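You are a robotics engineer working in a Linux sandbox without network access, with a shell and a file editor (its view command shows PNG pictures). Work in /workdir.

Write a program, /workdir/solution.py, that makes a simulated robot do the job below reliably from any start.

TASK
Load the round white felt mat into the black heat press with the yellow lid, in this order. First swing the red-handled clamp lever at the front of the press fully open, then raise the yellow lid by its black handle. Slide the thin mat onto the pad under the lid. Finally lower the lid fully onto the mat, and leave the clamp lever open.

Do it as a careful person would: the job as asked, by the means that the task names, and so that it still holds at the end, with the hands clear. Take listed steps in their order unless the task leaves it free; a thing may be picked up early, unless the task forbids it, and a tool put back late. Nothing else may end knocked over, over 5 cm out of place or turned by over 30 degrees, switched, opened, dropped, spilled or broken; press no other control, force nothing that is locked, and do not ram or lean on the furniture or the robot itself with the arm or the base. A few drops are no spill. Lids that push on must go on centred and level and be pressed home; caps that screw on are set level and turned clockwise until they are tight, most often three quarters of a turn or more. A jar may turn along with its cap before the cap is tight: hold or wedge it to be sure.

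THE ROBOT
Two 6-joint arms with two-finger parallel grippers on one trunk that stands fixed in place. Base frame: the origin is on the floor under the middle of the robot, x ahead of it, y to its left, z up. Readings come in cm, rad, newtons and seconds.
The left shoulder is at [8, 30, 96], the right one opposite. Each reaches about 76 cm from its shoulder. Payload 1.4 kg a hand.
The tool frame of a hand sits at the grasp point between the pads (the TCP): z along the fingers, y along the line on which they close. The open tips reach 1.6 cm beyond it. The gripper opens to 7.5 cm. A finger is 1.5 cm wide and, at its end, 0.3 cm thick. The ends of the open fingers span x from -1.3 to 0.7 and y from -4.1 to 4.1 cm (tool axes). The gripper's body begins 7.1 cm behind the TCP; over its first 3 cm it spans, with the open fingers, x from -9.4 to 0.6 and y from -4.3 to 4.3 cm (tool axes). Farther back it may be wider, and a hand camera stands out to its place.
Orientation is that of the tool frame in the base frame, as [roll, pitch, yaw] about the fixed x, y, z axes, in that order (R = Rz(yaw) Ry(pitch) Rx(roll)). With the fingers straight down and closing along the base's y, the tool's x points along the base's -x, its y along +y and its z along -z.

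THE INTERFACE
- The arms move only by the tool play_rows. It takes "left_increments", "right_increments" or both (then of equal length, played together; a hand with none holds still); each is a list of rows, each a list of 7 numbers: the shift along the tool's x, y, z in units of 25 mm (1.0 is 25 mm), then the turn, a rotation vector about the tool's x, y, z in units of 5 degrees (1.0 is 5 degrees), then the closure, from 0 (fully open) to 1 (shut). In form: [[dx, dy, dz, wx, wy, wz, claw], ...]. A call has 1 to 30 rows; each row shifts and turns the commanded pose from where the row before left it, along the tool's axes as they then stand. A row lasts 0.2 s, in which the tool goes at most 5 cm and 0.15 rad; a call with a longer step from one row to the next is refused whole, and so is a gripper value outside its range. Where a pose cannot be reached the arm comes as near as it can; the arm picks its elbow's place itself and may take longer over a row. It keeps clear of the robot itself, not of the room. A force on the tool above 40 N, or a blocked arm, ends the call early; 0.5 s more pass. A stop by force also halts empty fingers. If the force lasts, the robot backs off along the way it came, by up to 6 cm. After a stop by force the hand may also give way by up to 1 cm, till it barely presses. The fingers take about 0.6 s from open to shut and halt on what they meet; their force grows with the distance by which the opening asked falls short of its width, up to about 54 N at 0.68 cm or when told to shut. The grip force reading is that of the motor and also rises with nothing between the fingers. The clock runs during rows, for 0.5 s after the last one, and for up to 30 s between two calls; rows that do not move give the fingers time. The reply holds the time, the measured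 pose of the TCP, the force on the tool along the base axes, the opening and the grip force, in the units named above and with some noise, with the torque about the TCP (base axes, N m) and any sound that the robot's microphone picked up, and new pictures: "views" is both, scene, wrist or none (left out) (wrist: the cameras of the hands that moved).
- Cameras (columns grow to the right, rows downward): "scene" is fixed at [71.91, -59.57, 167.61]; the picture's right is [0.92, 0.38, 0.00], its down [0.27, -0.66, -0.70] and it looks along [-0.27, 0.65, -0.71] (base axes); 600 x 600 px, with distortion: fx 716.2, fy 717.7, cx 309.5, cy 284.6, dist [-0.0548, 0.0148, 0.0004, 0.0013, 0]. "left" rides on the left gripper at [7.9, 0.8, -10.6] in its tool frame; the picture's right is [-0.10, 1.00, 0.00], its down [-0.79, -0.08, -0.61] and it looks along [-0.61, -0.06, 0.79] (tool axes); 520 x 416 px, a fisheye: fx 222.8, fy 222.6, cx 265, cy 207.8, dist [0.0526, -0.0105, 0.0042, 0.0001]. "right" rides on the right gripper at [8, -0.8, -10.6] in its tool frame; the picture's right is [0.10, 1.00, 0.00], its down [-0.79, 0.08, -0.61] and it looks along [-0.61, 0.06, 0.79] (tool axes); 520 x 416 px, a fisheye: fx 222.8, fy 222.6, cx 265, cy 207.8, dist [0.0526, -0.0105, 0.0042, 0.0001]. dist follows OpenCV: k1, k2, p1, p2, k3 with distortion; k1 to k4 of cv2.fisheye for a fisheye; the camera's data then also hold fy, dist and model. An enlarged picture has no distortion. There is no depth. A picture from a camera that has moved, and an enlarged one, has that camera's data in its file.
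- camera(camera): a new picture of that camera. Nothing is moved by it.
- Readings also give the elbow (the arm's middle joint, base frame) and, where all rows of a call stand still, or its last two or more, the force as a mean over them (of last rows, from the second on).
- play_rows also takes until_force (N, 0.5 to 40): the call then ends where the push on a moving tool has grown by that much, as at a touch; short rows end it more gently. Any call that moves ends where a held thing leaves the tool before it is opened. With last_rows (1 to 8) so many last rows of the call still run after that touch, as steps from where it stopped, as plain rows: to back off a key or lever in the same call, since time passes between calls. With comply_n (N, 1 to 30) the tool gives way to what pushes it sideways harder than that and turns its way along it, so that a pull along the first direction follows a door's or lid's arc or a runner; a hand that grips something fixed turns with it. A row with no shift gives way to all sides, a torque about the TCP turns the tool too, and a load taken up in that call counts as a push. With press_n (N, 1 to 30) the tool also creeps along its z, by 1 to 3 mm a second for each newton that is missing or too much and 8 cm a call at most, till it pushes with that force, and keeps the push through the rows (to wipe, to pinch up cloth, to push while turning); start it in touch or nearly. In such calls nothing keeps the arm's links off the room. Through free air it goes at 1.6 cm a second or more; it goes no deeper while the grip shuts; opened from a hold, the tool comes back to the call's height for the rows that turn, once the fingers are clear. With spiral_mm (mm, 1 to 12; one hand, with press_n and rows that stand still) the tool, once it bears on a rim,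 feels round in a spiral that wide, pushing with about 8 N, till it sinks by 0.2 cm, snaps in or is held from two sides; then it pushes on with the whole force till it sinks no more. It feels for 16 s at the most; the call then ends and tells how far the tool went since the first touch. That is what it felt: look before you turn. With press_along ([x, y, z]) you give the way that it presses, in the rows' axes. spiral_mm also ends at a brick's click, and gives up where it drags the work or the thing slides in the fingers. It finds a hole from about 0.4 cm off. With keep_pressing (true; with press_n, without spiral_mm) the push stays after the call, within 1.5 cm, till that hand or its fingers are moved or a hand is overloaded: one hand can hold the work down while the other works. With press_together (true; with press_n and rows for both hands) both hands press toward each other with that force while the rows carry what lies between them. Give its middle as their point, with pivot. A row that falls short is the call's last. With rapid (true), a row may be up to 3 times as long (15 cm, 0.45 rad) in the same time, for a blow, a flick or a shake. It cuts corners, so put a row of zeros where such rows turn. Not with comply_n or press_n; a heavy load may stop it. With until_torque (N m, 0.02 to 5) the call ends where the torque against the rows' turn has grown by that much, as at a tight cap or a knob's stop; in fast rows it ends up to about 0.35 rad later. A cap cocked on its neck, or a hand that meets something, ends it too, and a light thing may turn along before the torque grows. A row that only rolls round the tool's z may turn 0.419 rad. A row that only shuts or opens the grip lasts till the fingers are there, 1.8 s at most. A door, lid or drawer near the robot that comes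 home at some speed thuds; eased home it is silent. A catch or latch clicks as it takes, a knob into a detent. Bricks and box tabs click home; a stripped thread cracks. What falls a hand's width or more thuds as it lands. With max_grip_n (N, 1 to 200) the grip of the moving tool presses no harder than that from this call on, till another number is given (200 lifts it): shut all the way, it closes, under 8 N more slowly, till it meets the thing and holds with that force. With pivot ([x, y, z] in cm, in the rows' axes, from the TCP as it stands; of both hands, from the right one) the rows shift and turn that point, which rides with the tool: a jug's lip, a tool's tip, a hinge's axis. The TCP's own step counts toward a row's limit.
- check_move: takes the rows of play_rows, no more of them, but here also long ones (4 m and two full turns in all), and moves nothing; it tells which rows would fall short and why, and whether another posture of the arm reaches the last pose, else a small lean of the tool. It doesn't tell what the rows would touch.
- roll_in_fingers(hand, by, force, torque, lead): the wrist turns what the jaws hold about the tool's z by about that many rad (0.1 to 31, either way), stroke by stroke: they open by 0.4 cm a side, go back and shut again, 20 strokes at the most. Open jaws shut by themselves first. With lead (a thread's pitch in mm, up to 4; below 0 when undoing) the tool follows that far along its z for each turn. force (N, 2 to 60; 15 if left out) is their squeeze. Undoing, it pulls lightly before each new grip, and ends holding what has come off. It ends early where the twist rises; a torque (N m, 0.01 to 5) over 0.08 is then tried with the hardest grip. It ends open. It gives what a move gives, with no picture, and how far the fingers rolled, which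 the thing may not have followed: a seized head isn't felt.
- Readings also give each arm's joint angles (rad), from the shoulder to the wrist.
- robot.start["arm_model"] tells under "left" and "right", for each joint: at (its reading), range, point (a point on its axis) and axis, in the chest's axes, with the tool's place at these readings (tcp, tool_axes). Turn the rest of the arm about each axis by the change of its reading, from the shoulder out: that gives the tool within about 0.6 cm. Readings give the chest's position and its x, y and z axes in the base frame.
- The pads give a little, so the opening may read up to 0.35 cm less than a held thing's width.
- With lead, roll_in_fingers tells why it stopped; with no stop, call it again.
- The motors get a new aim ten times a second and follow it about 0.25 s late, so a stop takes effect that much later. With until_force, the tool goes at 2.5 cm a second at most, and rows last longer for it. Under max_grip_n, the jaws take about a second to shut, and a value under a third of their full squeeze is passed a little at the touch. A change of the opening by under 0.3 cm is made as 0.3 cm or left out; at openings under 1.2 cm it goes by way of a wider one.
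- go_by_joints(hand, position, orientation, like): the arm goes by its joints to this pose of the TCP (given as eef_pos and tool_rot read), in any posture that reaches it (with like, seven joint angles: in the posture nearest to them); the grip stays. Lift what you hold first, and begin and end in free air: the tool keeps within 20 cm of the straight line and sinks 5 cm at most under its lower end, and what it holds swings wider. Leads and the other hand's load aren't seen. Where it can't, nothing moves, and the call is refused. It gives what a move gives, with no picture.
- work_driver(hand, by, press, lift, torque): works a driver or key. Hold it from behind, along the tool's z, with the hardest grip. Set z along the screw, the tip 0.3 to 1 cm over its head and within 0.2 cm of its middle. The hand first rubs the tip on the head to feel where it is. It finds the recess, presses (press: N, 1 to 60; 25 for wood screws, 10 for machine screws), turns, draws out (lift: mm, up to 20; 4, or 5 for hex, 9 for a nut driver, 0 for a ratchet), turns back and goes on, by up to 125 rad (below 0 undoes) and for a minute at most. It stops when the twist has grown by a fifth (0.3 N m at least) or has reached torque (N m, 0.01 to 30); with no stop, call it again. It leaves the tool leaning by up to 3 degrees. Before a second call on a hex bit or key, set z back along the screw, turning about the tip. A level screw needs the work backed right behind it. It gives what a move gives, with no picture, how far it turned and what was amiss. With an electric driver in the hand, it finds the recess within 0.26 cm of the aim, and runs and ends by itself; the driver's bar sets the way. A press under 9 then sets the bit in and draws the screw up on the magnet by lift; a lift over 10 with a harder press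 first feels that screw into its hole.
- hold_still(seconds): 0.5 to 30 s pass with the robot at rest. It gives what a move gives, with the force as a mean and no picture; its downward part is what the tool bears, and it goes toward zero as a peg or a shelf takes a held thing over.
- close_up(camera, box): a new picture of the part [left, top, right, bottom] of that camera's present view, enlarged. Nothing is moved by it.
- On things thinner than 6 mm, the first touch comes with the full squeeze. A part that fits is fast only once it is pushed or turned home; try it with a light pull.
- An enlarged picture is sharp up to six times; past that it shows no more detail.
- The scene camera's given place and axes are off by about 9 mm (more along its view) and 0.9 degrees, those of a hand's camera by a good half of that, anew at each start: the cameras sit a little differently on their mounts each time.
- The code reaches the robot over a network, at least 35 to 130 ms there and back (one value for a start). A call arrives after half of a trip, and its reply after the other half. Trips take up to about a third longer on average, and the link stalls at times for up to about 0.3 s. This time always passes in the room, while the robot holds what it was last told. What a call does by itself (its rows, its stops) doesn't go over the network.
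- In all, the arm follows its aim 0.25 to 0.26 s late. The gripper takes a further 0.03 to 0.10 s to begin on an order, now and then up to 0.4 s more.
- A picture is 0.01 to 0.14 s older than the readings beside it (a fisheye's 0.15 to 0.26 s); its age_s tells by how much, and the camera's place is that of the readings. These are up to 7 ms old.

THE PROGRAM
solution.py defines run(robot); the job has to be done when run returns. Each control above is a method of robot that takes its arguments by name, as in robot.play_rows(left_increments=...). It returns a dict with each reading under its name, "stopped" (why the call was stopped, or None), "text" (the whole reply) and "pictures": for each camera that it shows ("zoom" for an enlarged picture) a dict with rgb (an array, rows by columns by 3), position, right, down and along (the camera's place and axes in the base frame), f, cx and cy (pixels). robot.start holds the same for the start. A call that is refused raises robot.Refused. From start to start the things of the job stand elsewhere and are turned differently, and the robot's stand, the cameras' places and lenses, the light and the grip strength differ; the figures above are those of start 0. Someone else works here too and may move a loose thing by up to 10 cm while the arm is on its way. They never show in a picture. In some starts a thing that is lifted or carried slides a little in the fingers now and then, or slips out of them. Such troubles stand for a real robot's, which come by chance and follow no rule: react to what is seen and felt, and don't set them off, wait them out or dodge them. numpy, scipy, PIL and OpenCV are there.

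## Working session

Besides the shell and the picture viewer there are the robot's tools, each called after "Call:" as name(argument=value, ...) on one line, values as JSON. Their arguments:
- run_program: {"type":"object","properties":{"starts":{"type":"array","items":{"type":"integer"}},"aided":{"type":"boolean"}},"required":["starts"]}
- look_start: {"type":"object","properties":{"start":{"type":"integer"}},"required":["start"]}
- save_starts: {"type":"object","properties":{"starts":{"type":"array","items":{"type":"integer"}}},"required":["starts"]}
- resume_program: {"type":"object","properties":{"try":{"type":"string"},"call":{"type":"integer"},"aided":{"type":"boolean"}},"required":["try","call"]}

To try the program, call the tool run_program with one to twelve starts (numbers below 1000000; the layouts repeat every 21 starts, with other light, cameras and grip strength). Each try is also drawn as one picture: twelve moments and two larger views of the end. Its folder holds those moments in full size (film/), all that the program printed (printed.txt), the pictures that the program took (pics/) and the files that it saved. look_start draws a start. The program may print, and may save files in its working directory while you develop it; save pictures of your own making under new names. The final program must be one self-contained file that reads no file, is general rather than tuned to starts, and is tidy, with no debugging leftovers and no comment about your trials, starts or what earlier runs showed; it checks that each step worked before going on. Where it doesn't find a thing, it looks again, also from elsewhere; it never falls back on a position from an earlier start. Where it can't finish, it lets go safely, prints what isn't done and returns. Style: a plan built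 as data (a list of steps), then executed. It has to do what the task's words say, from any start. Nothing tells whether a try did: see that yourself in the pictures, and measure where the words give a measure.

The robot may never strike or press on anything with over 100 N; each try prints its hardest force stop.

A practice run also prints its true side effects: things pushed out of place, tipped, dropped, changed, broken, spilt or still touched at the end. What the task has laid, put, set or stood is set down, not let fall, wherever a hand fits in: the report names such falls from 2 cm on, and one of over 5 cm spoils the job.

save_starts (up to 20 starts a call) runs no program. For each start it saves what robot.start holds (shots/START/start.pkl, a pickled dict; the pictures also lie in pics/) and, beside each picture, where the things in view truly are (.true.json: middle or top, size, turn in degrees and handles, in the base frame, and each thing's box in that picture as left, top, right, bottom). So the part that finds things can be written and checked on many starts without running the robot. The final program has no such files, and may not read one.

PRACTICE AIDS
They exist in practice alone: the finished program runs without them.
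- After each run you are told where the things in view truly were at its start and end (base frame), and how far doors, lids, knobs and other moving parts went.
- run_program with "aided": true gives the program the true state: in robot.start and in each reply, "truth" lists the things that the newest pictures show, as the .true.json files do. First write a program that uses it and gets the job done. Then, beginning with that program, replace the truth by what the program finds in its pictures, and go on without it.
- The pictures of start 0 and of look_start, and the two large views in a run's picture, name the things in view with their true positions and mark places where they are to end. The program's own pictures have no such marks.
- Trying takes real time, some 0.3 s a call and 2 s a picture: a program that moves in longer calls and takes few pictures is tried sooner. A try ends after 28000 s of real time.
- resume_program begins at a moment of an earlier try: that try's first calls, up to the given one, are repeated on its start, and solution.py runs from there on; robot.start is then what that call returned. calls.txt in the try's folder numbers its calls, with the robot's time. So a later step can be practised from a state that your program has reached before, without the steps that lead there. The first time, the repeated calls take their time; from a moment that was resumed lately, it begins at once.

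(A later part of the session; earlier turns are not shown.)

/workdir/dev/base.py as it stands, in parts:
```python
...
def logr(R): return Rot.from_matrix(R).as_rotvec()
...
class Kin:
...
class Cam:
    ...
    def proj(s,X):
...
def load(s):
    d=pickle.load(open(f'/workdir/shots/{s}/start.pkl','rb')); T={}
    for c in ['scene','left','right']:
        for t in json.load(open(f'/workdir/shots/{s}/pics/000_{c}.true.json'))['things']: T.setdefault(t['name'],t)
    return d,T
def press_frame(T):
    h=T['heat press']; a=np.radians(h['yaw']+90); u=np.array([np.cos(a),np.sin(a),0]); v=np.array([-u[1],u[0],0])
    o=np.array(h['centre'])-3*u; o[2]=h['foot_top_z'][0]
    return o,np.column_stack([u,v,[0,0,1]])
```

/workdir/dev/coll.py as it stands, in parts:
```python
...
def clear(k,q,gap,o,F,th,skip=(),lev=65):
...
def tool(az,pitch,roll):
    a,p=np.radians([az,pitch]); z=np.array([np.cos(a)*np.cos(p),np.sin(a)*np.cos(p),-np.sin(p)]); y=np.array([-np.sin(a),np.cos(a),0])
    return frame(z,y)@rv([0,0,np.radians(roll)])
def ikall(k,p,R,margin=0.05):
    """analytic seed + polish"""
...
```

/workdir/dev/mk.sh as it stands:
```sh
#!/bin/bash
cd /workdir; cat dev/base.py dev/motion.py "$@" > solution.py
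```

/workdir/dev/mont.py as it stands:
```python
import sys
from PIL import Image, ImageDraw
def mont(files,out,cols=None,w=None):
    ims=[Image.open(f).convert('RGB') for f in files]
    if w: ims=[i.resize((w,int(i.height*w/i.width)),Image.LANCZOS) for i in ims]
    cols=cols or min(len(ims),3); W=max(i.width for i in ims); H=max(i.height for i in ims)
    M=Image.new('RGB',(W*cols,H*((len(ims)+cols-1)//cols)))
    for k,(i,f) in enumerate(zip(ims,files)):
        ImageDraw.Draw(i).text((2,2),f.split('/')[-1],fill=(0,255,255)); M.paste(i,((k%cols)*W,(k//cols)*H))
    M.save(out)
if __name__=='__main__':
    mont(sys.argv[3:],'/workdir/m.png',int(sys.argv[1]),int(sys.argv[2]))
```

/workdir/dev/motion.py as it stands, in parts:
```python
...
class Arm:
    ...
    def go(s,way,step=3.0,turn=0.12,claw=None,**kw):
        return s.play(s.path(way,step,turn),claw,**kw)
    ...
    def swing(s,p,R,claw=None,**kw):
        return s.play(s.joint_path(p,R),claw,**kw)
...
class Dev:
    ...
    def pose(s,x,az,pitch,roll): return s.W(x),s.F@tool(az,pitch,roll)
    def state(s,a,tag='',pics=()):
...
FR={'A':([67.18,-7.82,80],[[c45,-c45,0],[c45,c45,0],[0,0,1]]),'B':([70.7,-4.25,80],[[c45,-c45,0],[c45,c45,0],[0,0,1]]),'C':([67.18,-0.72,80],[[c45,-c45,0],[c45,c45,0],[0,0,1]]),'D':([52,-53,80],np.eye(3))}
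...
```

```bash
cd /workdir; python3 dev/mont.py 3 600 shots/0/pics/000_scene.png shots/1/pics/000_scene.png shots/2/pics/000_scene.png shots/9/pics/000_scene.png shots/12/pics/000_scene.png shots/10/pics/000_scene.png; cat solution.py | tail -50; ls runs/014_start8 runs/014_start8/*
```

```text
    def upd(s,r):
        for t in r.get('truth',[]) or []: s.T[t['name']]=t
    def W(s,x): return s.o+s.F@np.asarray(x,float)
    def L(s,x): return s.F.T@(np.asarray(x,float)-s.o)
    def pose(s,x,az,pitch,roll): return s.W(x),s.F@tool(az,pitch,roll)
    def state(s,a,tag='',pics=()):
        for c in pics:
            r=s.robot.camera(camera=c); s.upd(r)
            s.log.append(dict(tag=tag,cam=c,pic=r['pictures'][c],truth=dict(s.T),p=a.p,R=a.R,q=a.q,gap=a.gap)); pickle.dump(s.log,open('log.pkl','wb'))
        g=lambda n,k:s.T.get(n,{}).get(k)
        m=g('felt slipmat','centre')
        np.set_printoptions(precision=2,suppress=True)
        print(f'{tag}: t={a.t} p={s.L(a.p)} cmd={s.L(a.cp)} dR={np.degrees(s.F.T@logr(a.R@a.cR.T)).round(1)} gap={a.gap} f={(s.F.T@a.f).round(1)} q={a.q} | lever={g("heat press clamp lever","now")} lid={g("heat press lid","now")}',f'mat={s.L(m)} tilt={g("felt slipmat","tilt")} size={g("felt slipmat","size")}' if s.showmat and m is not None else '',a.last.get('sound',''))

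START0={'arm_model': {'left': {'at': [0.00559, 0.13509, 0.0, 2.06315, 0.94021, 1.57725, -0.00367], 'range': [[-2.58309, 3.01942], [-1.53589, 2.05949], [0.0, 0.0], [0.03491, 3.05433], [-1.53589, 1.53589], [0.03491, 3.10669], [-2.05949, 2.05949]], 'point': [[6.0, 30.0, -4.09], [8.0, 29.99, 0.0], [8.0, 29.99, 0.0], [11.56, 29.97, 26.16], [34.91, 29.83, 16.63], [38.89, 29.82, 9.25], [34.95, 29.86, 5.7]], 'axis': [[0.0, 0.0, -1.0], [0.0056, 1.0, 0.0], [0.0, 0.0, 0.0], [0.0056, 1.0, 0.0], [0.0056, 1.0, 0.0], [1.0, -0.0056, 0.0031], [-0.0031, -0.0064, 1.0]], 'slides': [False, False, False, False, False, False, False], 'tcp': [30.59, 29.98, -7.41], 'tool_axes': [[-1.0, 0.0093, -0.0031], [0.0093, 0.9999, 0.0064], [0.0031, 0.0064, -1.0]]}, 'right': {'at': [0.00471, 0.46461, 0.0, 1.62839, 1.04632, 1.57795, -0.00541], 'range': [[-2.58309, 3.01942], [-1.53589, 2.05949], [0.0, 0.0], [0.03491, 3.05433], [-1.53589, 1.53589], [0.03491, 3.10669], [-2.05949, 2.05949]], 'point': [[6.0, -30.0, -4.09], [8.0, -29.99, 0.0], [8.0, -29.99, 0.0], [19.83, -29.93, 23.6], [44.06, -29.82, 16.58], [48.02, -29.8, 9.19], [44.08, -29.84, 5.65]], 'axis': [[0.0, 0.0, 1.0], [-0.0047, 1.0, 0.0], [0.0, 0.0, 0.0], [-0.0047, 1.0, 0.0], [-0.0047, 1.0, 0.0], [-1.0, -0.0047, -0.0022], [0.0022, -0.0071, -1.0]], 'slides': [False, False, False, False, False, False, False], 'tcp': [39.71, -29.98, -7.46], 'tool_axes': [[-0.9999, -0.0102, -0.0021], [-0.0102, 0.9999, -0.0071], [0.0022, -0.0071, -1.0]]}}, 'chest axes': [[1.0, 0.0, 0.0], [0.0, 1.0, 0.0], [0.0, 0.0, 1.0]], 'chest position': [-0.0, -0.01, 95.99]}
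c45=np.sqrt(.5)
FR={'A':([67.18,-7.82,80],[[c45,-c45,0],[c45,c45,0],[0,0,1]]),'B':([70.7,-4.25,80],[[c45,-c45,0],[c45,c45,0],[0,0,1]]),'C':([67.18,-0.72,80],[[c45,-c45,0],[c45,c45,0],[0,0,1]]),'D':([52,-53,80],np.eye(3))}
def lever_pt(a,r=12.5):
    t=np.radians(11.8+a); return np.array([-12.8-r*np.sin(t),0,7+r*np.cos(t)])
def lid_pt(th,v,du=0,dz=0):
    return np.array([14,0,12])+axis_rot([0,1,0],np.radians(th))@[-22+du,v,5.2+dz]

def dense(a,poses,step=3.0,turn=0.12):
    return a.path(poses,step,turn)
def do_lever(D,a,az=0):
    st=lambda t,p=():D.state(a,t,p)
    a.go([(a.cp+[0,0,8],a.cR)])
    a.swing(*D.pose([-27,2,30],-15,45,0)); st('look',['right'])
    P=D.pose(lever_pt(0)+[-4,0,5],az,50,0); a.swing(*P); a.settle(*P); st('pre',['right'])
    P=D.pose(lever_pt(0),az,50,0); a.go([P],step=1.5); a.settle(*P); st('at')
    a.grip(1,max_grip_n=15)
    a.go([D.pose(lever_pt(x),az,50-x*0.2,0) for x in np.linspace(0,72,16)[1:]],step=1.5); st('pulled',['scene'])
    a.grip(0.3)
    a.go([(a.cp+D.F@[-4,0,6],a.cR)]); st('back',['right'])

def run(robot):
    D=Dev(robot,*FR['B']); D.showmat=True; a=Arm(robot,'right'); st=lambda t,p=():D.state(a,t,p)
    st('s',['scene'])
    m=D.L(D.T['felt slipmat']['centre'])
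    P=D.pose([m[0]-1,m[1],6],0,55,0); a.swing(*P,claw=0.7)
    P=D.pose([m[0]-1,m[1],3.0],0,55,0); a.go([P]); a.settle(*P); st('near',['right'])
    off=a.cp-a.p
    for z in (2.2,1.6,1.0):
        a.go([(D.W([m[0]-1,m[1],z])+off,a.cR)]); st('down')
    p0=a.p.copy()
    for i in range(1,7):
        p=p0+D.F@[-2.9*i,0.5*i,0]
        a.go([a.loaded(p,P[1],D.F@[-3,0,-6])],step=0.7); st('drag',['scene'])
    st('end',['right'])
    a.go([(a.p+[0,0,8],P[1])],step=1); st('lift',['right','scene'])
runs/014_start8/calls.txt
runs/014_start8/film.png
runs/014_start8/log.pkl
runs/014_start8/printed.txt
runs/014_start8/solution.py

runs/014_start8:
calls.txt
film
film.png
log.pkl
pics
printed.txt
solution.py

runs/014_start8/film:
00_0s.png
01_5s.png
02_10s.png
03_22s.png
04_28s.png
05_32s.png
06_34s.png
07_36s.png
08_37s.png
09_41s.png
10_44s.png
11_44s.png

runs/014_start8/pics:
031_scene.json
031_scene.png
036_right.json
036_right.png
042_scene.json
042_scene.png
044_scene.json
044_scene.png
046_scene.json
046_scene.png
048_scene.json
048_scene.png
050_scene.json
050_scene.png
052_scene.json
052_scene.png
053_right.json
053_right.png
055_right.json
055_right.png
056_scene.json
056_scene.png
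```

View /workdir/m.png

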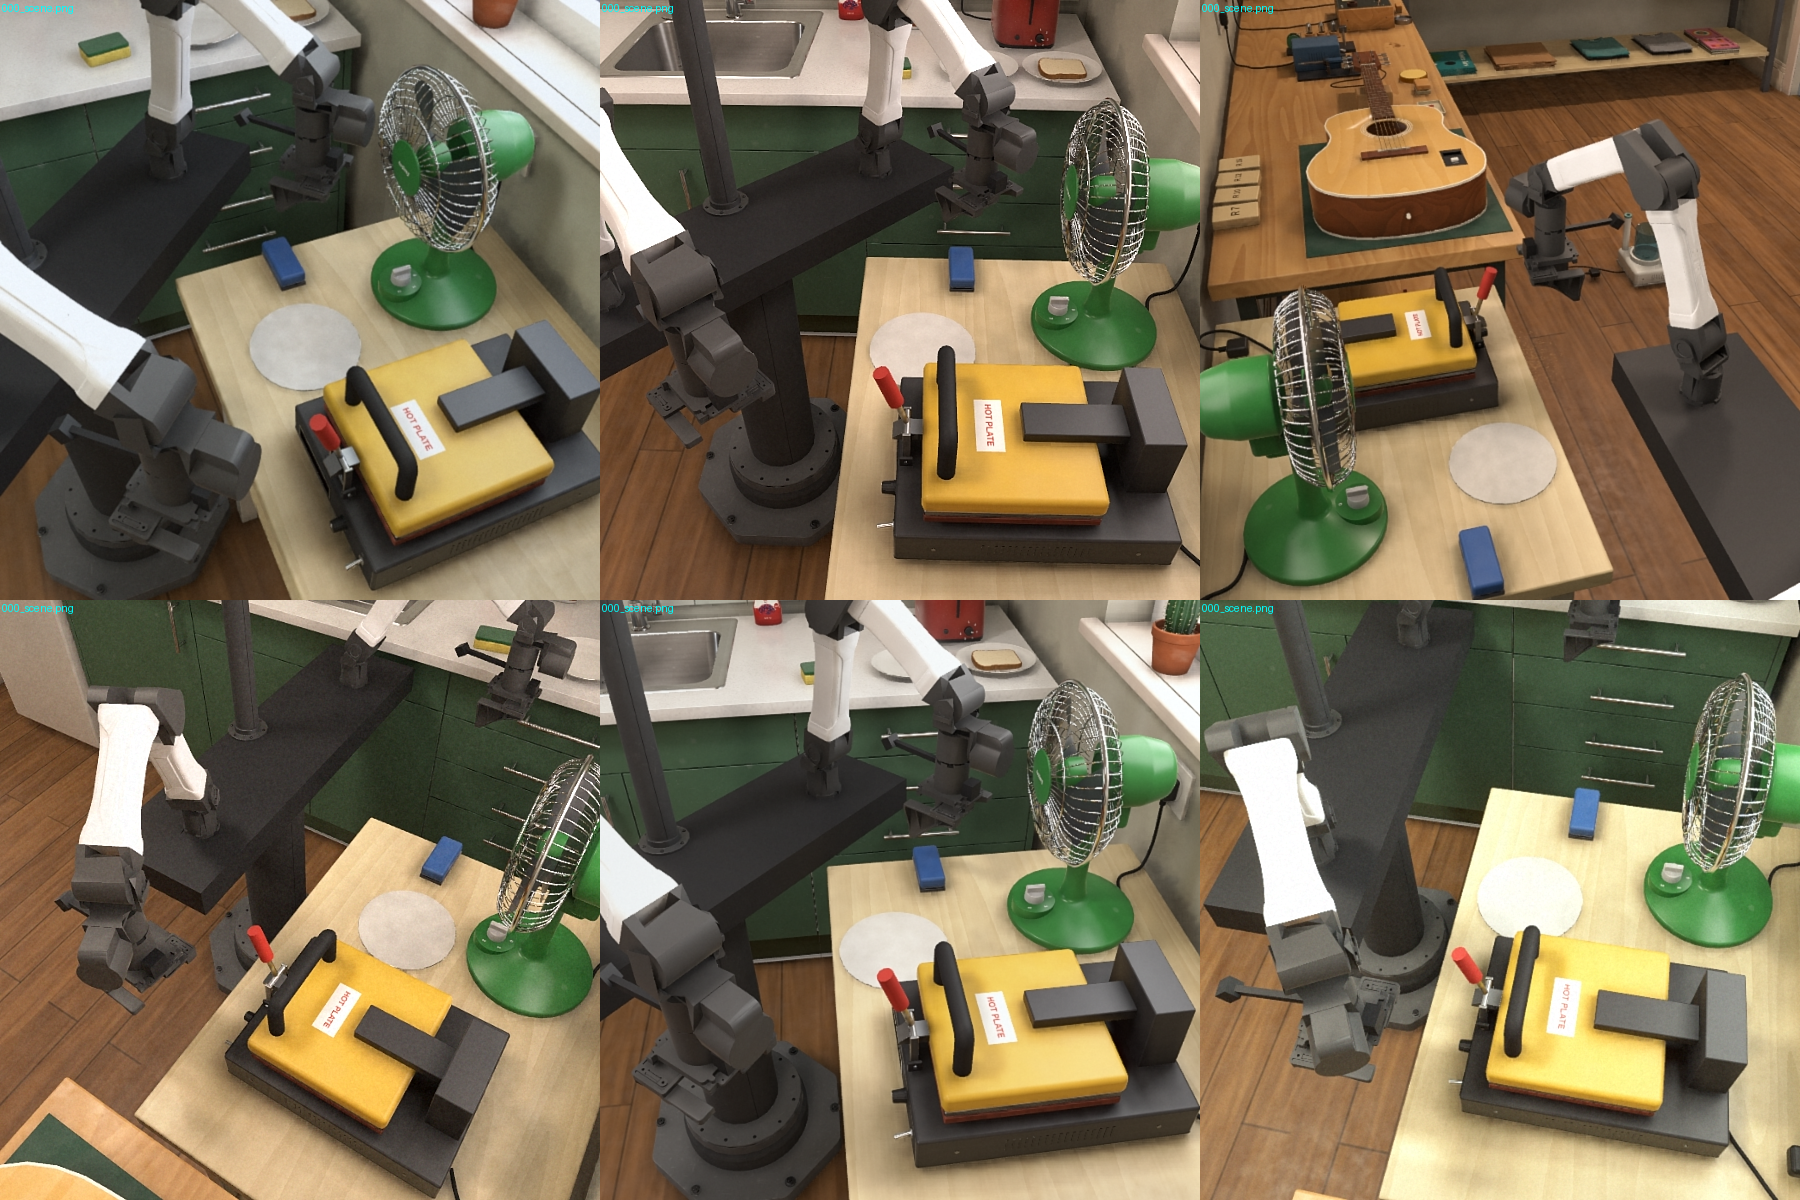

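```bash
cd /workdir/dev; cat > s_pick2.py <<'E'
from coll import *
import itertools,sys
np.set_printoptions(precision=2,suppress=True,linewidth=160)
for s in (2,):
  d,T=load(s); o,F=press_frame(T)
  for side in ('right',):
    k=Kin(d,side)
    for pitch in (10,15,20,25,30,35,40):
      res=[]
      for v,az,roll,dr in itertools.product((22,26,30,34),range(-90,91,10),(90,-90),(-15,0,15)):
            c=np.array([-17.8,v,0.15]); b=np.radians(np.clip(az,-20,20))
            p=c-7.9*np.array([np.cos(b),np.sin(b),0]); R=F@tool(az,pitch,roll+dr)
            q=ikall(k,o+F@p,R)
            if q is None: continue
            cl,n,al=clear(k,q,3.5,o,F,55,skip=('table',))
            res.append((round(cl,1),n,v,az,roll+dr,pitch,q))
      res.sort(key=lambda r:-r[0]); print(s,side,pitch,len(res))
      for r in res[:5]: print('   ',*r)
E
time python3 s_pick2.py
```

```text
2 right 10 165
    -0.1 beam 22 -90 90 10 [ 0.83  1.05  2.06  1.36  2.29 -1.73]
    -0.1 beam 30 90 -90 10 [-0.64  1.    2.25  1.17  0.66  1.8 ]
    -0.1 beam 34 90 -90 10 [-0.46  0.97  2.36  1.01  0.49  1.91]
    -0.8 beam 22 -60 -75 10 [0.83 0.92 2.16 1.1  2.79 1.33]
    -0.8 beam 26 -60 -75 10 [0.93 0.99 1.98 1.31 2.7  1.45]
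2 right 15 192
    -0.1 beam 22 -90 90 15 [ 0.83  0.96  2.12  1.28  2.28 -1.8 ]
    -0.1 beam 30 90 -90 15 [-0.62  0.9   2.31  1.07  0.67  1.92]
    -0.9 beam 22 -90 105 15 [ 0.83  1.01  2.09  1.27  2.28 -1.54]
    -0.9 beam 30 90 -105 15 [-0.63  0.95  2.28  1.05  0.68  1.65]
    -0.9 beam 34 90 -105 15 [-0.45  0.9   2.4   0.86  0.52  1.8 ]
2 right 20 201
    -0.1 beam 22 -90 90 20 [ 0.81  0.87  2.18  1.2   2.27 -1.88]
    -0.1 beam 26 -90 90 20 [ 0.92  0.93  2.02  1.33  2.18 -1.83]
    -0.7 beam 26 90 75 20 [-0.54  0.88  1.97  1.25  0.63 -1.31]
    -0.7 beam 30 90 75 20 [-0.41  0.81  2.09  1.07  0.53 -1.17]
    -0.7 beam 34 90 75 20 [-0.27  0.73  2.21  0.83  0.44 -0.94]
2 right 25 199
    -0.1 beam 22 -90 90 25 [ 0.8   0.78  2.23  1.12  2.26 -1.96]
    -0.1 beam 26 -90 90 25 [ 0.9   0.84  2.08  1.25  2.17 -1.89]
    -0.1 beam 30 -90 90 25 [ 0.99  0.91  1.92  1.38  2.09 -1.84]
    -0.5 lever 26 90 -90 25 [-0.73  0.75  2.3   1.05  0.83  2.01]
    -0.7 beam 22 -90 -75 25 [0.58 0.82 1.96 1.22 2.43 1.26]
2 right 30 198
    -0.1 beam 26 -90 90 30 [ 0.89  0.76  2.14  1.18  2.15 -1.96]
    -0.1 beam 30 -90 90 30 [ 0.97  0.83  1.98  1.3   2.08 -1.9 ]
    -0.7 beam 22 -90 -75 30 [0.56 0.74 2.02 1.12 2.4  1.15]
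    -0.7 beam 26 -90 -75 30 [0.66 0.82 1.88 1.26 2.32 1.26]
    -0.7 beam 26 90 75 30 [-0.5   0.71  2.09  1.04  0.7  -1.09]
2 right 35 195
    -0.1 beam 30 -90 90 35 [ 0.96  0.75  2.04  1.22  2.06 -1.95]
    -0.1 beam 34 -90 90 35 [ 1.03  0.83  1.86  1.34  2.01 -1.9 ]
    -0.7 beam 22 -90 -75 35 [0.53 0.66 2.08 1.03 2.36 1.06]
    -0.7 beam 22 -60 -105 35 [0.75 0.53 2.42 0.5  2.49 0.12]
    -0.7 beam 22 -50 -105 35 [ 0.8   0.46  2.57  0.27  2.52 -0.08]
2 right 40 194
    -0.0 beam 22 -60 -105 40 [0.72 0.46 2.45 0.46 2.42 0.04]
    -0.0 beam 22 -50 -105 40 [ 0.76  0.38  2.59  0.25  2.44 -0.16]
    -0.0 beam 22 -40 -105 40 [ 0.8   0.31  2.74  0.01  2.44 -0.37]
    -0.0 beam 22 40 105 40 [-0.87  0.35  2.65  0.14  0.7   0.27]
    -0.0 beam 26 -60 -105 40 [0.83 0.55 2.29 0.65 2.39 0.2 ]
real	0m5.705s
user	0m5.778s
sys	0m0.056s
```

```bash
cd /workdir; python3 dev/mont.py 3 520 shots/2/pics/000_right.png shots/2/pics/000_left.png shots/0/pics/000_left.png shots/0/pics/000_right.png shots/1/pics/000_right.png shots/9/pics/000_right.png; ls runs/008_start9/pics
```

```text
000_left.json
000_left.png
000_right.json
000_right.png
000_scene.json
000_scene.png
003_right.json
003_right.png
007_right.json
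007_right.png
014_scene.json
014_scene.png
017_right.json
017_right.png
022_right.json
022_right.png
026_right.json
026_right.png
027_scene.json
027_scene.png
030_scene.json
030_scene.png
032_scene.json
032_scene.png
034_scene.json
034_scene.png
036_scene.json
036_scene.png
038_scene.json
038_scene.png
040_scene.json
040_scene.png
042_scene.json
042_scene.png
044_scene.json
044_scene.png
```

View /workdir/m.png

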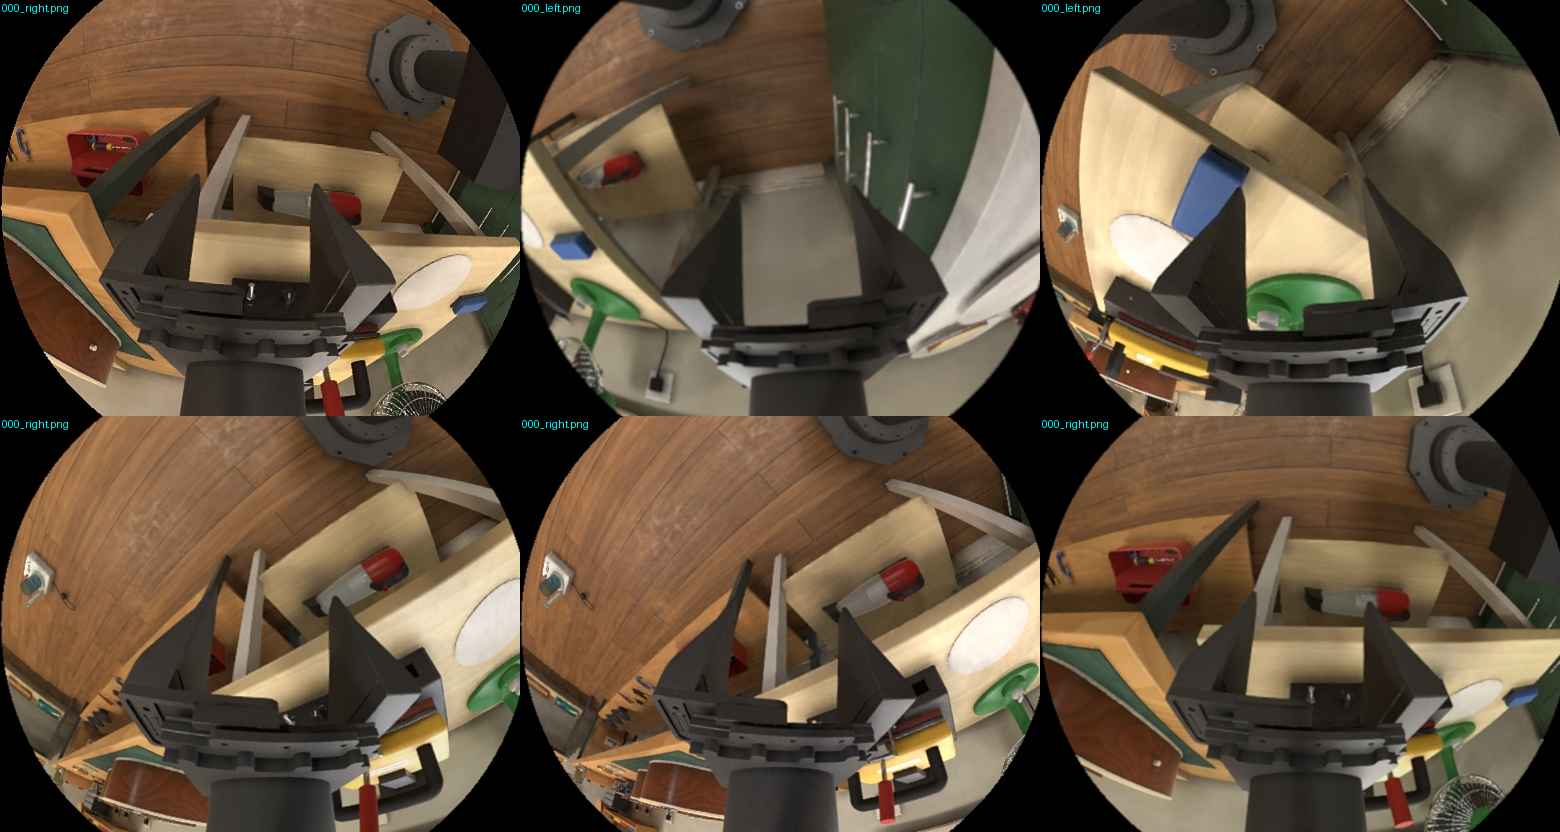

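```bash
cd /workdir/dev; cat > beam.py <<'E'
from base import *
import itertools
ims=[]
for s in (2,9,10,15,16,1):
    d,T=load(s); c=Cam(d['pictures']['scene']); im=cv2.resize(np.clip((c.rgb/255.)**0.6*255,0,255).astype(np.uint8),(900,900))
    X=np.array(list(itertools.product((-6.5,17.5),(-42,42),(81,87))))
    for a,b in itertools.combinations(range(8),2):
        if (X[a]!=X[b]).sum()==1:
            uv=c.proj(np.linspace(X[a],X[b],20))*1.5
            cv2.polylines(im,[uv.round().astype(np.int32)],False,(0,255,255),1)
    ims.append(im)
cv2.imwrite('/workdir/m.png',np.vstack([np.hstack(ims[:2]),np.hstack(ims[2:4])])[...,::-1])
E
python3 beam.py
```

```text
(no output)
```

View /workdir/m.png

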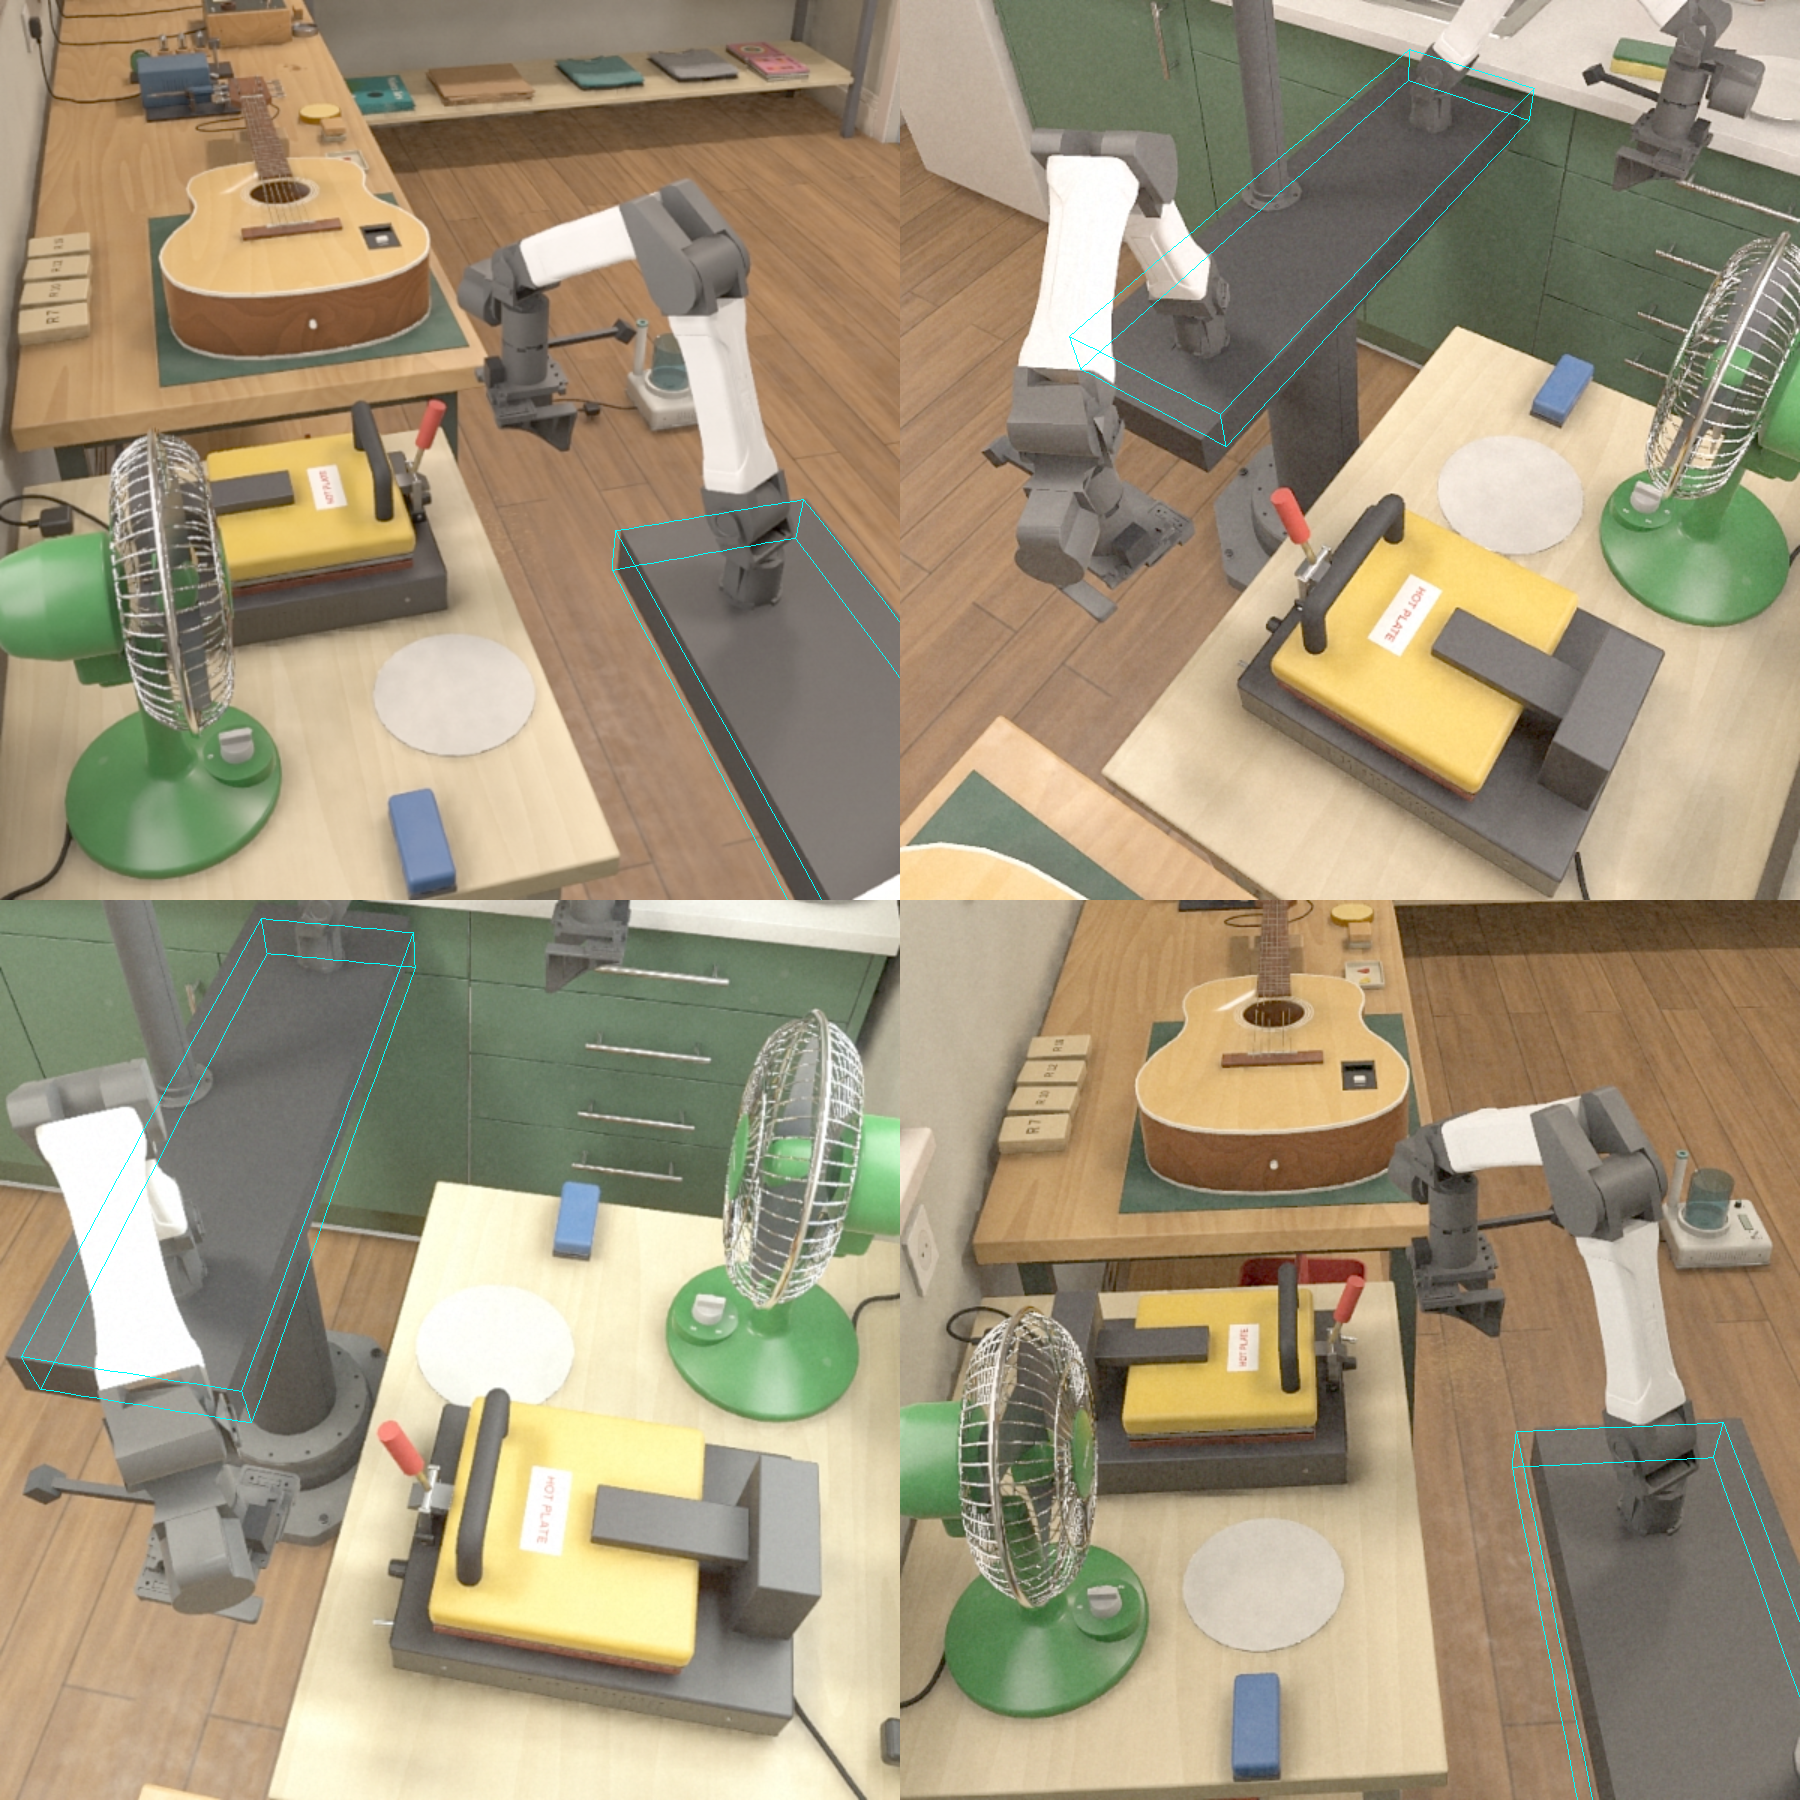

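```bash
cd /workdir; cat > dev/e5.py <<'E'
def chk(robot,a,poses):
    rows=[]; p,R=a.cp,a.cR
    for pn,Rn in poses:
        rows.append([float(x) for x in np.r_[R.T@(pn-p)/2.5,np.degrees(logr(R.T@Rn))/5,0.55]]); p,R=pn,Rn
    try: return robot.check_move(right_increments=rows)
    except robot.Refused as e: return {'text':'REFUSED '+str(e)}
def run(robot):
    D=Dev(robot,*FR['D']); a=Arm(robot,'right'); st=lambda t,p=():D.state(a,t,p)
    a.go([(a.cp+[0,0,18],a.cR)])
    a.swing(*D.pose([-27,2,30],-15,45,0)); st('look')
    a.swing(*D.pose([-22,28,20],-90,40,90),claw=0.55); st('above',['scene','right'])
    for u in (-23,-24,-25,-26,-27,-28,-29):
        r=chk(robot,a,[D.pose([u,28,14],-90,25,90),D.pose([u,28,0],-90,25,90)])
        print(u,r['text'][:500])
    print(r.keys())
E
dev/mk.sh dev/e5.py
```

```text
(no output)
```

Call:
run_program(starts=[9], aided=true)

```text
start 9: the program crashed; ended at 4 s after 2 calls; force stops 0; side effects: none; picture: runs/015_start9/film.png
truly, at the start (base frame, cm): heat press clamp lever middle [37.6, -53.0, 95.8], turned to -0.0 degrees (shut 0.0, open 65.0); heat press lid middle [51.9, -53.0, 89.9], turned to -0.0 degrees (shut 0.0, open 65.0); felt slipmat middle [49.1, -27.2, 80.1], turned 89.0 degrees; heat press pad top [52.0, -53.0, 87.2], turned -90.0 degrees; heat press switch middle [36.8, -62.5, 83.1], turned to -18.0 degrees (shut -18.0, open 18.0); heat press temperature knob middle [37.0, -57.5, 83.7], turned to -0.0 degrees (shut -135.0, open 135.0); sprung clamp tongue middle [39.5, -53.0, 90.0], slid to 0.22 (shut 0.0, open 0.5); sponge middle [32.0, 54.8, 92.6]; side plate middle [54.0, 57.8, 92.0], turned 90.0 degrees; heat press middle [55.0, -53.0, 88.0], turned -90.0 degrees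; board wiper middle [48.0, -10.0, 81.5], turned 90.0 degrees; top tea unit drawer middle [54.9, 67.5, 78.7], slid to 0.0 (shut 0.0, open 47.5); side plate middle [75.0, 57.8, 92.0], turned 90.0 degrees; slice of bread middle [75.1, 57.8, 92.3]
truly, at the end (base frame, cm): heat press clamp lever middle [37.6, -53.0, 95.8], turned to -0.0 degrees (shut 0.0, open 65.0); heat press lid middle [51.9, -53.0, 89.9], turned to -0.0 degrees (shut 0.0, open 65.0); felt slipmat middle [49.1, -27.2, 80.1], turned 89.0 degrees; heat press pad top [52.0, -53.0, 87.2], turned -90.0 degrees; sprung clamp tongue middle [39.5, -53.0, 90.0], slid to 0.22 (shut 0.0, open 0.5); heat press temperature knob middle [37.0, -57.5, 83.7], turned to -0.0 degrees (shut -135.0, open 135.0); sponge middle [32.0, 54.8, 92.6]; heat press switch middle [36.8, -62.5, 83.1], turned to -18.0 degrees (shut -18.0, open 18.0); side plate middle [54.0, 57.8, 92.0], turned 90.0 degrees; heat press middle [55.0, -53.0, 88.0], turned -90.0 degrees; board wiper middle [48.0, -10.0, 81.5], turned 90.0 degrees; top tea unit drawer middle [54.9, 67.5, 78.7], slid to 0.0 (shut 0.0, open 47.5); side plate middle [75.0, 57.8, 92.0], turned 90.0 degrees; slice of bread middle [75.1, 57.8, 92.3]
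truly, parts that move: heat press clamp lever turns from 0 (shut) to 65 (open) degrees: -0 at the start, -0 to -0 on the way, -0 at the end; heat press lid turns from 0 (shut) to 65 (open) degrees: -0 at the start, -0 to -0 on the way, -0 at the end; heat press switch turns from -18 (shut) to 18 (open) degrees: -18 at the start, -18 to -18 on the way, -18 at the end; heat press temperature knob turns from -135 (shut) to 135 (open) degrees: -0 at the start, -0 to -0 on the way, -0 at the end; sprung clamp tongue slides from 0 (shut) to 5 (open) mm: 2.2 at the start, 2.2 to 2.2 on the way, 2.2 at the end; top tea unit drawer slides from 0 (shut) to 475 (open) mm: 0 at the start, 0 to 0 on the way, 0 at the end
look: t=3.5 p=[-27.35   1.87  25.18] cmd=[-27.   2.  30.] dR=[-0.3  0.7 -0.3] gap=7.5 f=[-1.1 -3.2  4.4] q=[-1.06 -0.36  1.95  0.95  1.05 -0.63] | lever=-0.0 lid=-0.0  
Traceback (most recent call last):
  File "solution.py", line 201, in run
    a.swing(*D.pose([-22,28,20],-90,40,90),claw=0.55); st('above',['scene','right'])
    ~~~~~~~^^^^^^^^^^^^^^^^^^^^^^^^^^^^^^^^^^^^^^^^^^
  File "solution.py", line 139, in swing
    return s.play(s.joint_path(p,R),claw,**kw)
                  ~~~~~~~~~~~~^^^^^
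  File "solution.py", line 126, in joint_path
    assert q1 is not None,'unreachable'
           ^^^^^^^^^^^^^^
AssertionError: unreachable
```

```bash
cd /workdir; head -5 runs/008_start9/printed.txt; cat runs/015_start9/calls.txt | cut -c1-400; sed -i 's/D.pose(\[-22,28,20\],-90,40,90)/D.pose([-22,28,14],-90,20,90)/' dev/e5.py; cd dev; python3 -c "
from coll import *
d,T=load(9); o,F=press_frame(T); k=Kin(d,'right')
for z in (0,5,10,14,20):
  for p in (10,20,30): print(z,p,ikall(k,o+F@[-24,28,z],F@tool(-90,p,90)))
print(ikall(k,o+F@[-27,2,30],F@tool(-15,45,0)))
"
```

```text
look: t=3.1 p=[-27.21   1.92  30.07] cmd=[-27.   2.  30.] dR=[-0.1  0.5 -0.2] gap=7.5 f=[ 0.2 -3.5  5.2] q=[-1.06 -0.3   1.71  1.13  1.05 -0.63] | lever=-0.0 lid=-0.0 mat=[-2.9 25.8  0.1] tilt=0 size=[17.4, 17.4, 0.3] 
pre: t=5.1 p=[-19.3   -0.05  24.21] cmd=[-19.19  -0.12  24.29] dR=[ 0.8 -0.3 -0.3] gap=7.5 f=[-0.7  1.3 -1.1] q=[-0.87 -0.01  1.67  0.99  1.05 -0.74] | lever=-0.0 lid=-0.0 mat=[-2.9 25.8  0.1] tilt=0 size=[17.4, 17.4, 0.3] 
at: t=8.2 p=[-15.35   0.12  19.06] cmd=[-15.13  -0.01  18.96] dR=[-0.2 -0.1  0.3] gap=7.5 f=[-2.4  2.6 -1.2] q=[-0.77  0.07  1.79  0.74  1.11 -0.64] | lever=-0.0 lid=-0.0 mat=[-2.9 25.8  0.1] tilt=0 size=[17.4, 17.4, 0.3] 
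pulled: t=16.1 p=[-25.38   0.08   9.01] cmd=[-25.23   0.     8.35] dR=[ 0.5  0.  -0.7] gap=2.02 f=[-6.5  1.7  9.5] q=[-1.17 -0.07  2.45  0.26  0.73 -0.93] | lever=65.0 lid=-0.0 mat=[-2.9 25.8  0.1] tilt=0 size=[17.4, 17.4, 0.3] 
back: t=18.3 p=[-29.2    0.19  13.9 ] cmd=[-29.23   0.    14.35] dR=[ 0.9  0.4 -0.3] gap=5.21 f=[ 1.5 -1.  -2.4] q=[-1.32 -0.18  2.3   0.69  0.67 -1.15] | lever=65.0 lid=-0.0 mat=[-2.9 25.8  0.1] tilt=0 size=[17.4, 17.4, 0.3] 
1 1.6 s play_rows
2 3.5 s play_rows
0 10 None
0 20 [ 0.86405414  0.93124071  2.01595413  1.31873177  2.22717601 -1.85497006]
0 30 [ 0.83372176  0.76046737  2.13230183  1.15727004  2.19214461 -1.99690723]
5 10 None
5 20 None
5 30 [ 0.83371837  0.59210959  2.13737222  1.32054704  2.1921451  -1.99691887]
10 10 None
10 20 None
10 30 None
14 10 None
14 20 None
14 30 None
20 10 None
20 20 None
20 30 None
[-1.05380375 -0.30568355  1.71982862  1.11504532  1.04336269 -0.62180915]
```

```bash
cd /workdir/dev; cat > s_pick3.py <<'E'
from coll import *
import itertools,sys
np.set_printoptions(precision=2,suppress=True,linewidth=160)
d,T=load(2); o,F=press_frame(T); k=Kin(d,'right')
res=[]
for v,az,roll,dr,pitch in itertools.product((22,27,32),range(-110,111,10),(90,-90),(-40,-30,-20,-10,0,10,20,30,40),(10,20,30,35,40,45,50,55,60)):
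    c=np.array([-18.0,v,0.15]); b=np.radians(np.clip(az,-20,20))
    p=c-7.3*np.array([np.cos(b),np.sin(b),0]); Rl=tool(az,pitch,roll+dr); R=F@Rl
    n_=Rl[:,1]*np.sign(Rl[2,1]); tilt=np.degrees(np.arccos(n_[2]))
    if tilt>62: continue
    q=ikall(k,o+F@p,R,0.1)
    if q is None: continue
    cl,n,al=clear(k,q,3.5,o,F,55,skip=('table',))
    res.append((round(cl,1),n,v,az,roll+dr,pitch,round(tilt),n_[:2],q))
res.sort(key=lambda r:-r[0])
for lo in range(10,62,5):
    print('tilt',lo)
    for r in [r for r in res if lo<=r[6]<lo+5][:5]: print('   ',*r)
E
time python3 s_pick3.py
```

```text
tilt 10
    0.2 table 22 -90 90 10 10 [ 0.   -0.17] [ 0.82  1.05  2.06  1.36  2.31 -1.73]
    0.2 table 32 90 -90 10 10 [0.   0.17] [-0.53  0.99  2.3   1.09  0.56  1.86]
    -0.3 beam 22 -90 100 10 14 [-0.17 -0.17] [ 0.82  1.08  2.04  1.36  2.31 -1.56]
    -0.3 beam 32 90 -100 10 14 [-0.17  0.17] [-0.54  1.02  2.28  1.08  0.56  1.68]
    -0.6 lever 27 90 -90 10 10 [0.   0.17] [-0.73  1.03  2.16  1.27  0.74  1.76]
tilt 15
tilt 20
    0.2 beam 22 -90 90 20 20 [ 0.   -0.34] [ 0.8   0.87  2.17  1.2   2.29 -1.89]
    0.2 beam 27 -90 90 20 20 [ 0.   -0.34] [ 0.92  0.94  1.98  1.36  2.17 -1.82]
    -0.2 lever 27 90 -90 20 20 [0.   0.34] [-0.7   0.83  2.28  1.09  0.77  1.96]
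    -0.3 beam 22 -90 100 20 22 [-0.17 -0.34] [ 0.8   0.9   2.15  1.19  2.28 -1.72]
    -0.3 beam 27 -90 100 20 22 [-0.17 -0.34] [ 0.93  0.97  1.96  1.35  2.17 -1.65]
tilt 25
    -0.6 beam 22 -90 110 20 28 [-0.34 -0.32] [ 0.8   0.93  2.13  1.18  2.28 -1.54]
    -0.6 table 22 -90 -70 20 28 [-0.34 -0.32] [0.58 0.9  1.91 1.32 2.47 1.44]
    -0.6 beam 27 -90 110 20 28 [-0.34 -0.32] [ 0.93  1.    1.94  1.35  2.17 -1.47]
    -0.6 table 27 90 70 20 28 [-0.34  0.32] [-0.49  0.85  2.    1.21  0.6  -1.35]
    -0.6 beam 27 90 -110 20 28 [-0.34  0.32] [-0.71  0.9   2.23  1.07  0.78  1.6 ]
tilt 30
    0.8 table 22 -100 90 30 30 [-0.09 -0.49] [ 0.71  0.75  2.17  1.16  2.16 -1.96]
    0.8 table 27 -100 90 30 30 [-0.09 -0.49] [ 0.84  0.83  1.99  1.3   2.05 -1.87]
    0.4 table 22 -100 -80 30 31 [-0.26 -0.45] [0.48 0.82 1.9  1.24 2.33 1.17]
    0.4 table 27 -100 -80 30 31 [-0.26 -0.45] [0.61 0.9  1.74 1.39 2.23 1.28]
    0.2 table 22 -100 100 30 31 [-0.26 -0.45] [ 0.71  0.78  2.15  1.15  2.15 -1.78]
tilt 35
    1.0 table 22 -100 -80 35 36 [-0.27 -0.53] [0.46 0.74 1.96 1.15 2.29 1.08]
    0.9 beam 27 -100 90 35 35 [-0.1  -0.56] [ 0.82  0.74  2.05  1.22  2.03 -1.93]
    0.9 table 27 -100 -80 35 36 [-0.27 -0.53] [0.59 0.82 1.8  1.3  2.2  1.21]
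    0.9 beam 32 -100 90 35 35 [-0.1  -0.56] [ 0.93  0.84  1.84  1.36  1.95 -1.85]
    0.8 table 22 -110 100 35 36 [-0.36 -0.47] [ 0.64  0.74  2.1   1.17  2.04 -1.76]
tilt 40
    1.6 table 22 -110 -70 40 44 [-0.53 -0.45] [0.37 0.68 1.96 1.16 2.19 1.28]
    1.6 table 22 -100 -70 40 44 [-0.44 -0.54] [0.43 0.63 2.04 1.06 2.25 1.17]
    1.6 table 27 -110 -70 40 44 [-0.53 -0.45] [0.51 0.76 1.83 1.29 2.1  1.41]
    1.6 table 27 -100 -70 40 44 [-0.44 -0.54] [0.57 0.72 1.89 1.21 2.17 1.31]
    1.6 table 32 -100 -70 40 44 [-0.44 -0.54] [0.69 0.82 1.71 1.35 2.09 1.42]
tilt 45
    2.3 table 22 -110 -70 45 48 [-0.55 -0.51] [0.34 0.61 2.02 1.08 2.15 1.21]
    2.3 table 27 -110 -70 45 48 [-0.55 -0.51] [0.49 0.68 1.89 1.2  2.07 1.35]
    2.3 table 32 -110 -70 45 48 [-0.55 -0.51] [0.61 0.77 1.74 1.32 1.99 1.46]
    2.3 table 32 110 70 45 48 [-0.55  0.51] [-0.07  0.52  2.15  0.86  0.87 -0.92]
    2.2 table 22 -110 -90 45 45 [-0.24 -0.66] [0.36 0.67 1.97 1.08 2.14 0.88]
tilt 50
    3.0 table 22 -110 -70 50 53 [-0.57 -0.56] [0.31 0.54 2.08 1.   2.1  1.14]
    3.0 table 27 -110 -70 50 53 [-0.57 -0.56] [0.46 0.61 1.96 1.11 2.03 1.29]
    3.0 table 27 110 70 50 53 [-0.57  0.56] [-0.21  0.51  2.13  0.93  0.99 -1.03]
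    3.0 table 32 -110 -70 50 53 [-0.57 -0.56] [0.59 0.7  1.81 1.23 1.96 1.41]
    3.0 table 32 110 70 50 53 [-0.57  0.56] [-0.04  0.46  2.19  0.8   0.93 -0.84]
tilt 55
    3.3 beam 22 -110 -70 55 57 [-0.58 -0.61] [0.28 0.48 2.13 0.93 2.05 1.07]
    3.3 beam 27 -110 -70 55 57 [-0.58 -0.61] [0.43 0.54 2.02 1.03 1.99 1.23]
    3.3 beam 27 110 70 55 57 [-0.58  0.61] [-0.17  0.44  2.18  0.86  1.05 -0.96]
    3.3 beam 32 -110 -70 55 57 [-0.58 -0.61] [0.57 0.63 1.89 1.14 1.93 1.36]
    3.3 beam 32 110 70 55 57 [-0.58  0.61] [ 0.    0.4   2.23  0.74  1.   -0.76]
tilt 60
    3.9 table 22 -110 -60 55 60 [-0.71 -0.5 ] [0.27 0.45 2.15 0.92 2.06 1.24]
    3.9 table 27 -110 -60 55 60 [-0.71 -0.5 ] [0.43 0.51 2.05 1.03 1.99 1.4 ]
    3.9 table 27 110 60 55 60 [-0.71  0.5 ] [-0.16  0.41  2.2   0.86  1.05 -1.12]
    3.9 table 32 -110 -60 55 60 [-0.71 -0.5 ] [0.57 0.6  1.92 1.13 1.93 1.53]
    3.9 table 32 110 60 55 60 [-0.71  0.5 ] [ 0.02  0.38  2.25  0.74  1.   -0.92]
real	0m16.754s
user	0m16.897s
sys	0m0.036s
```

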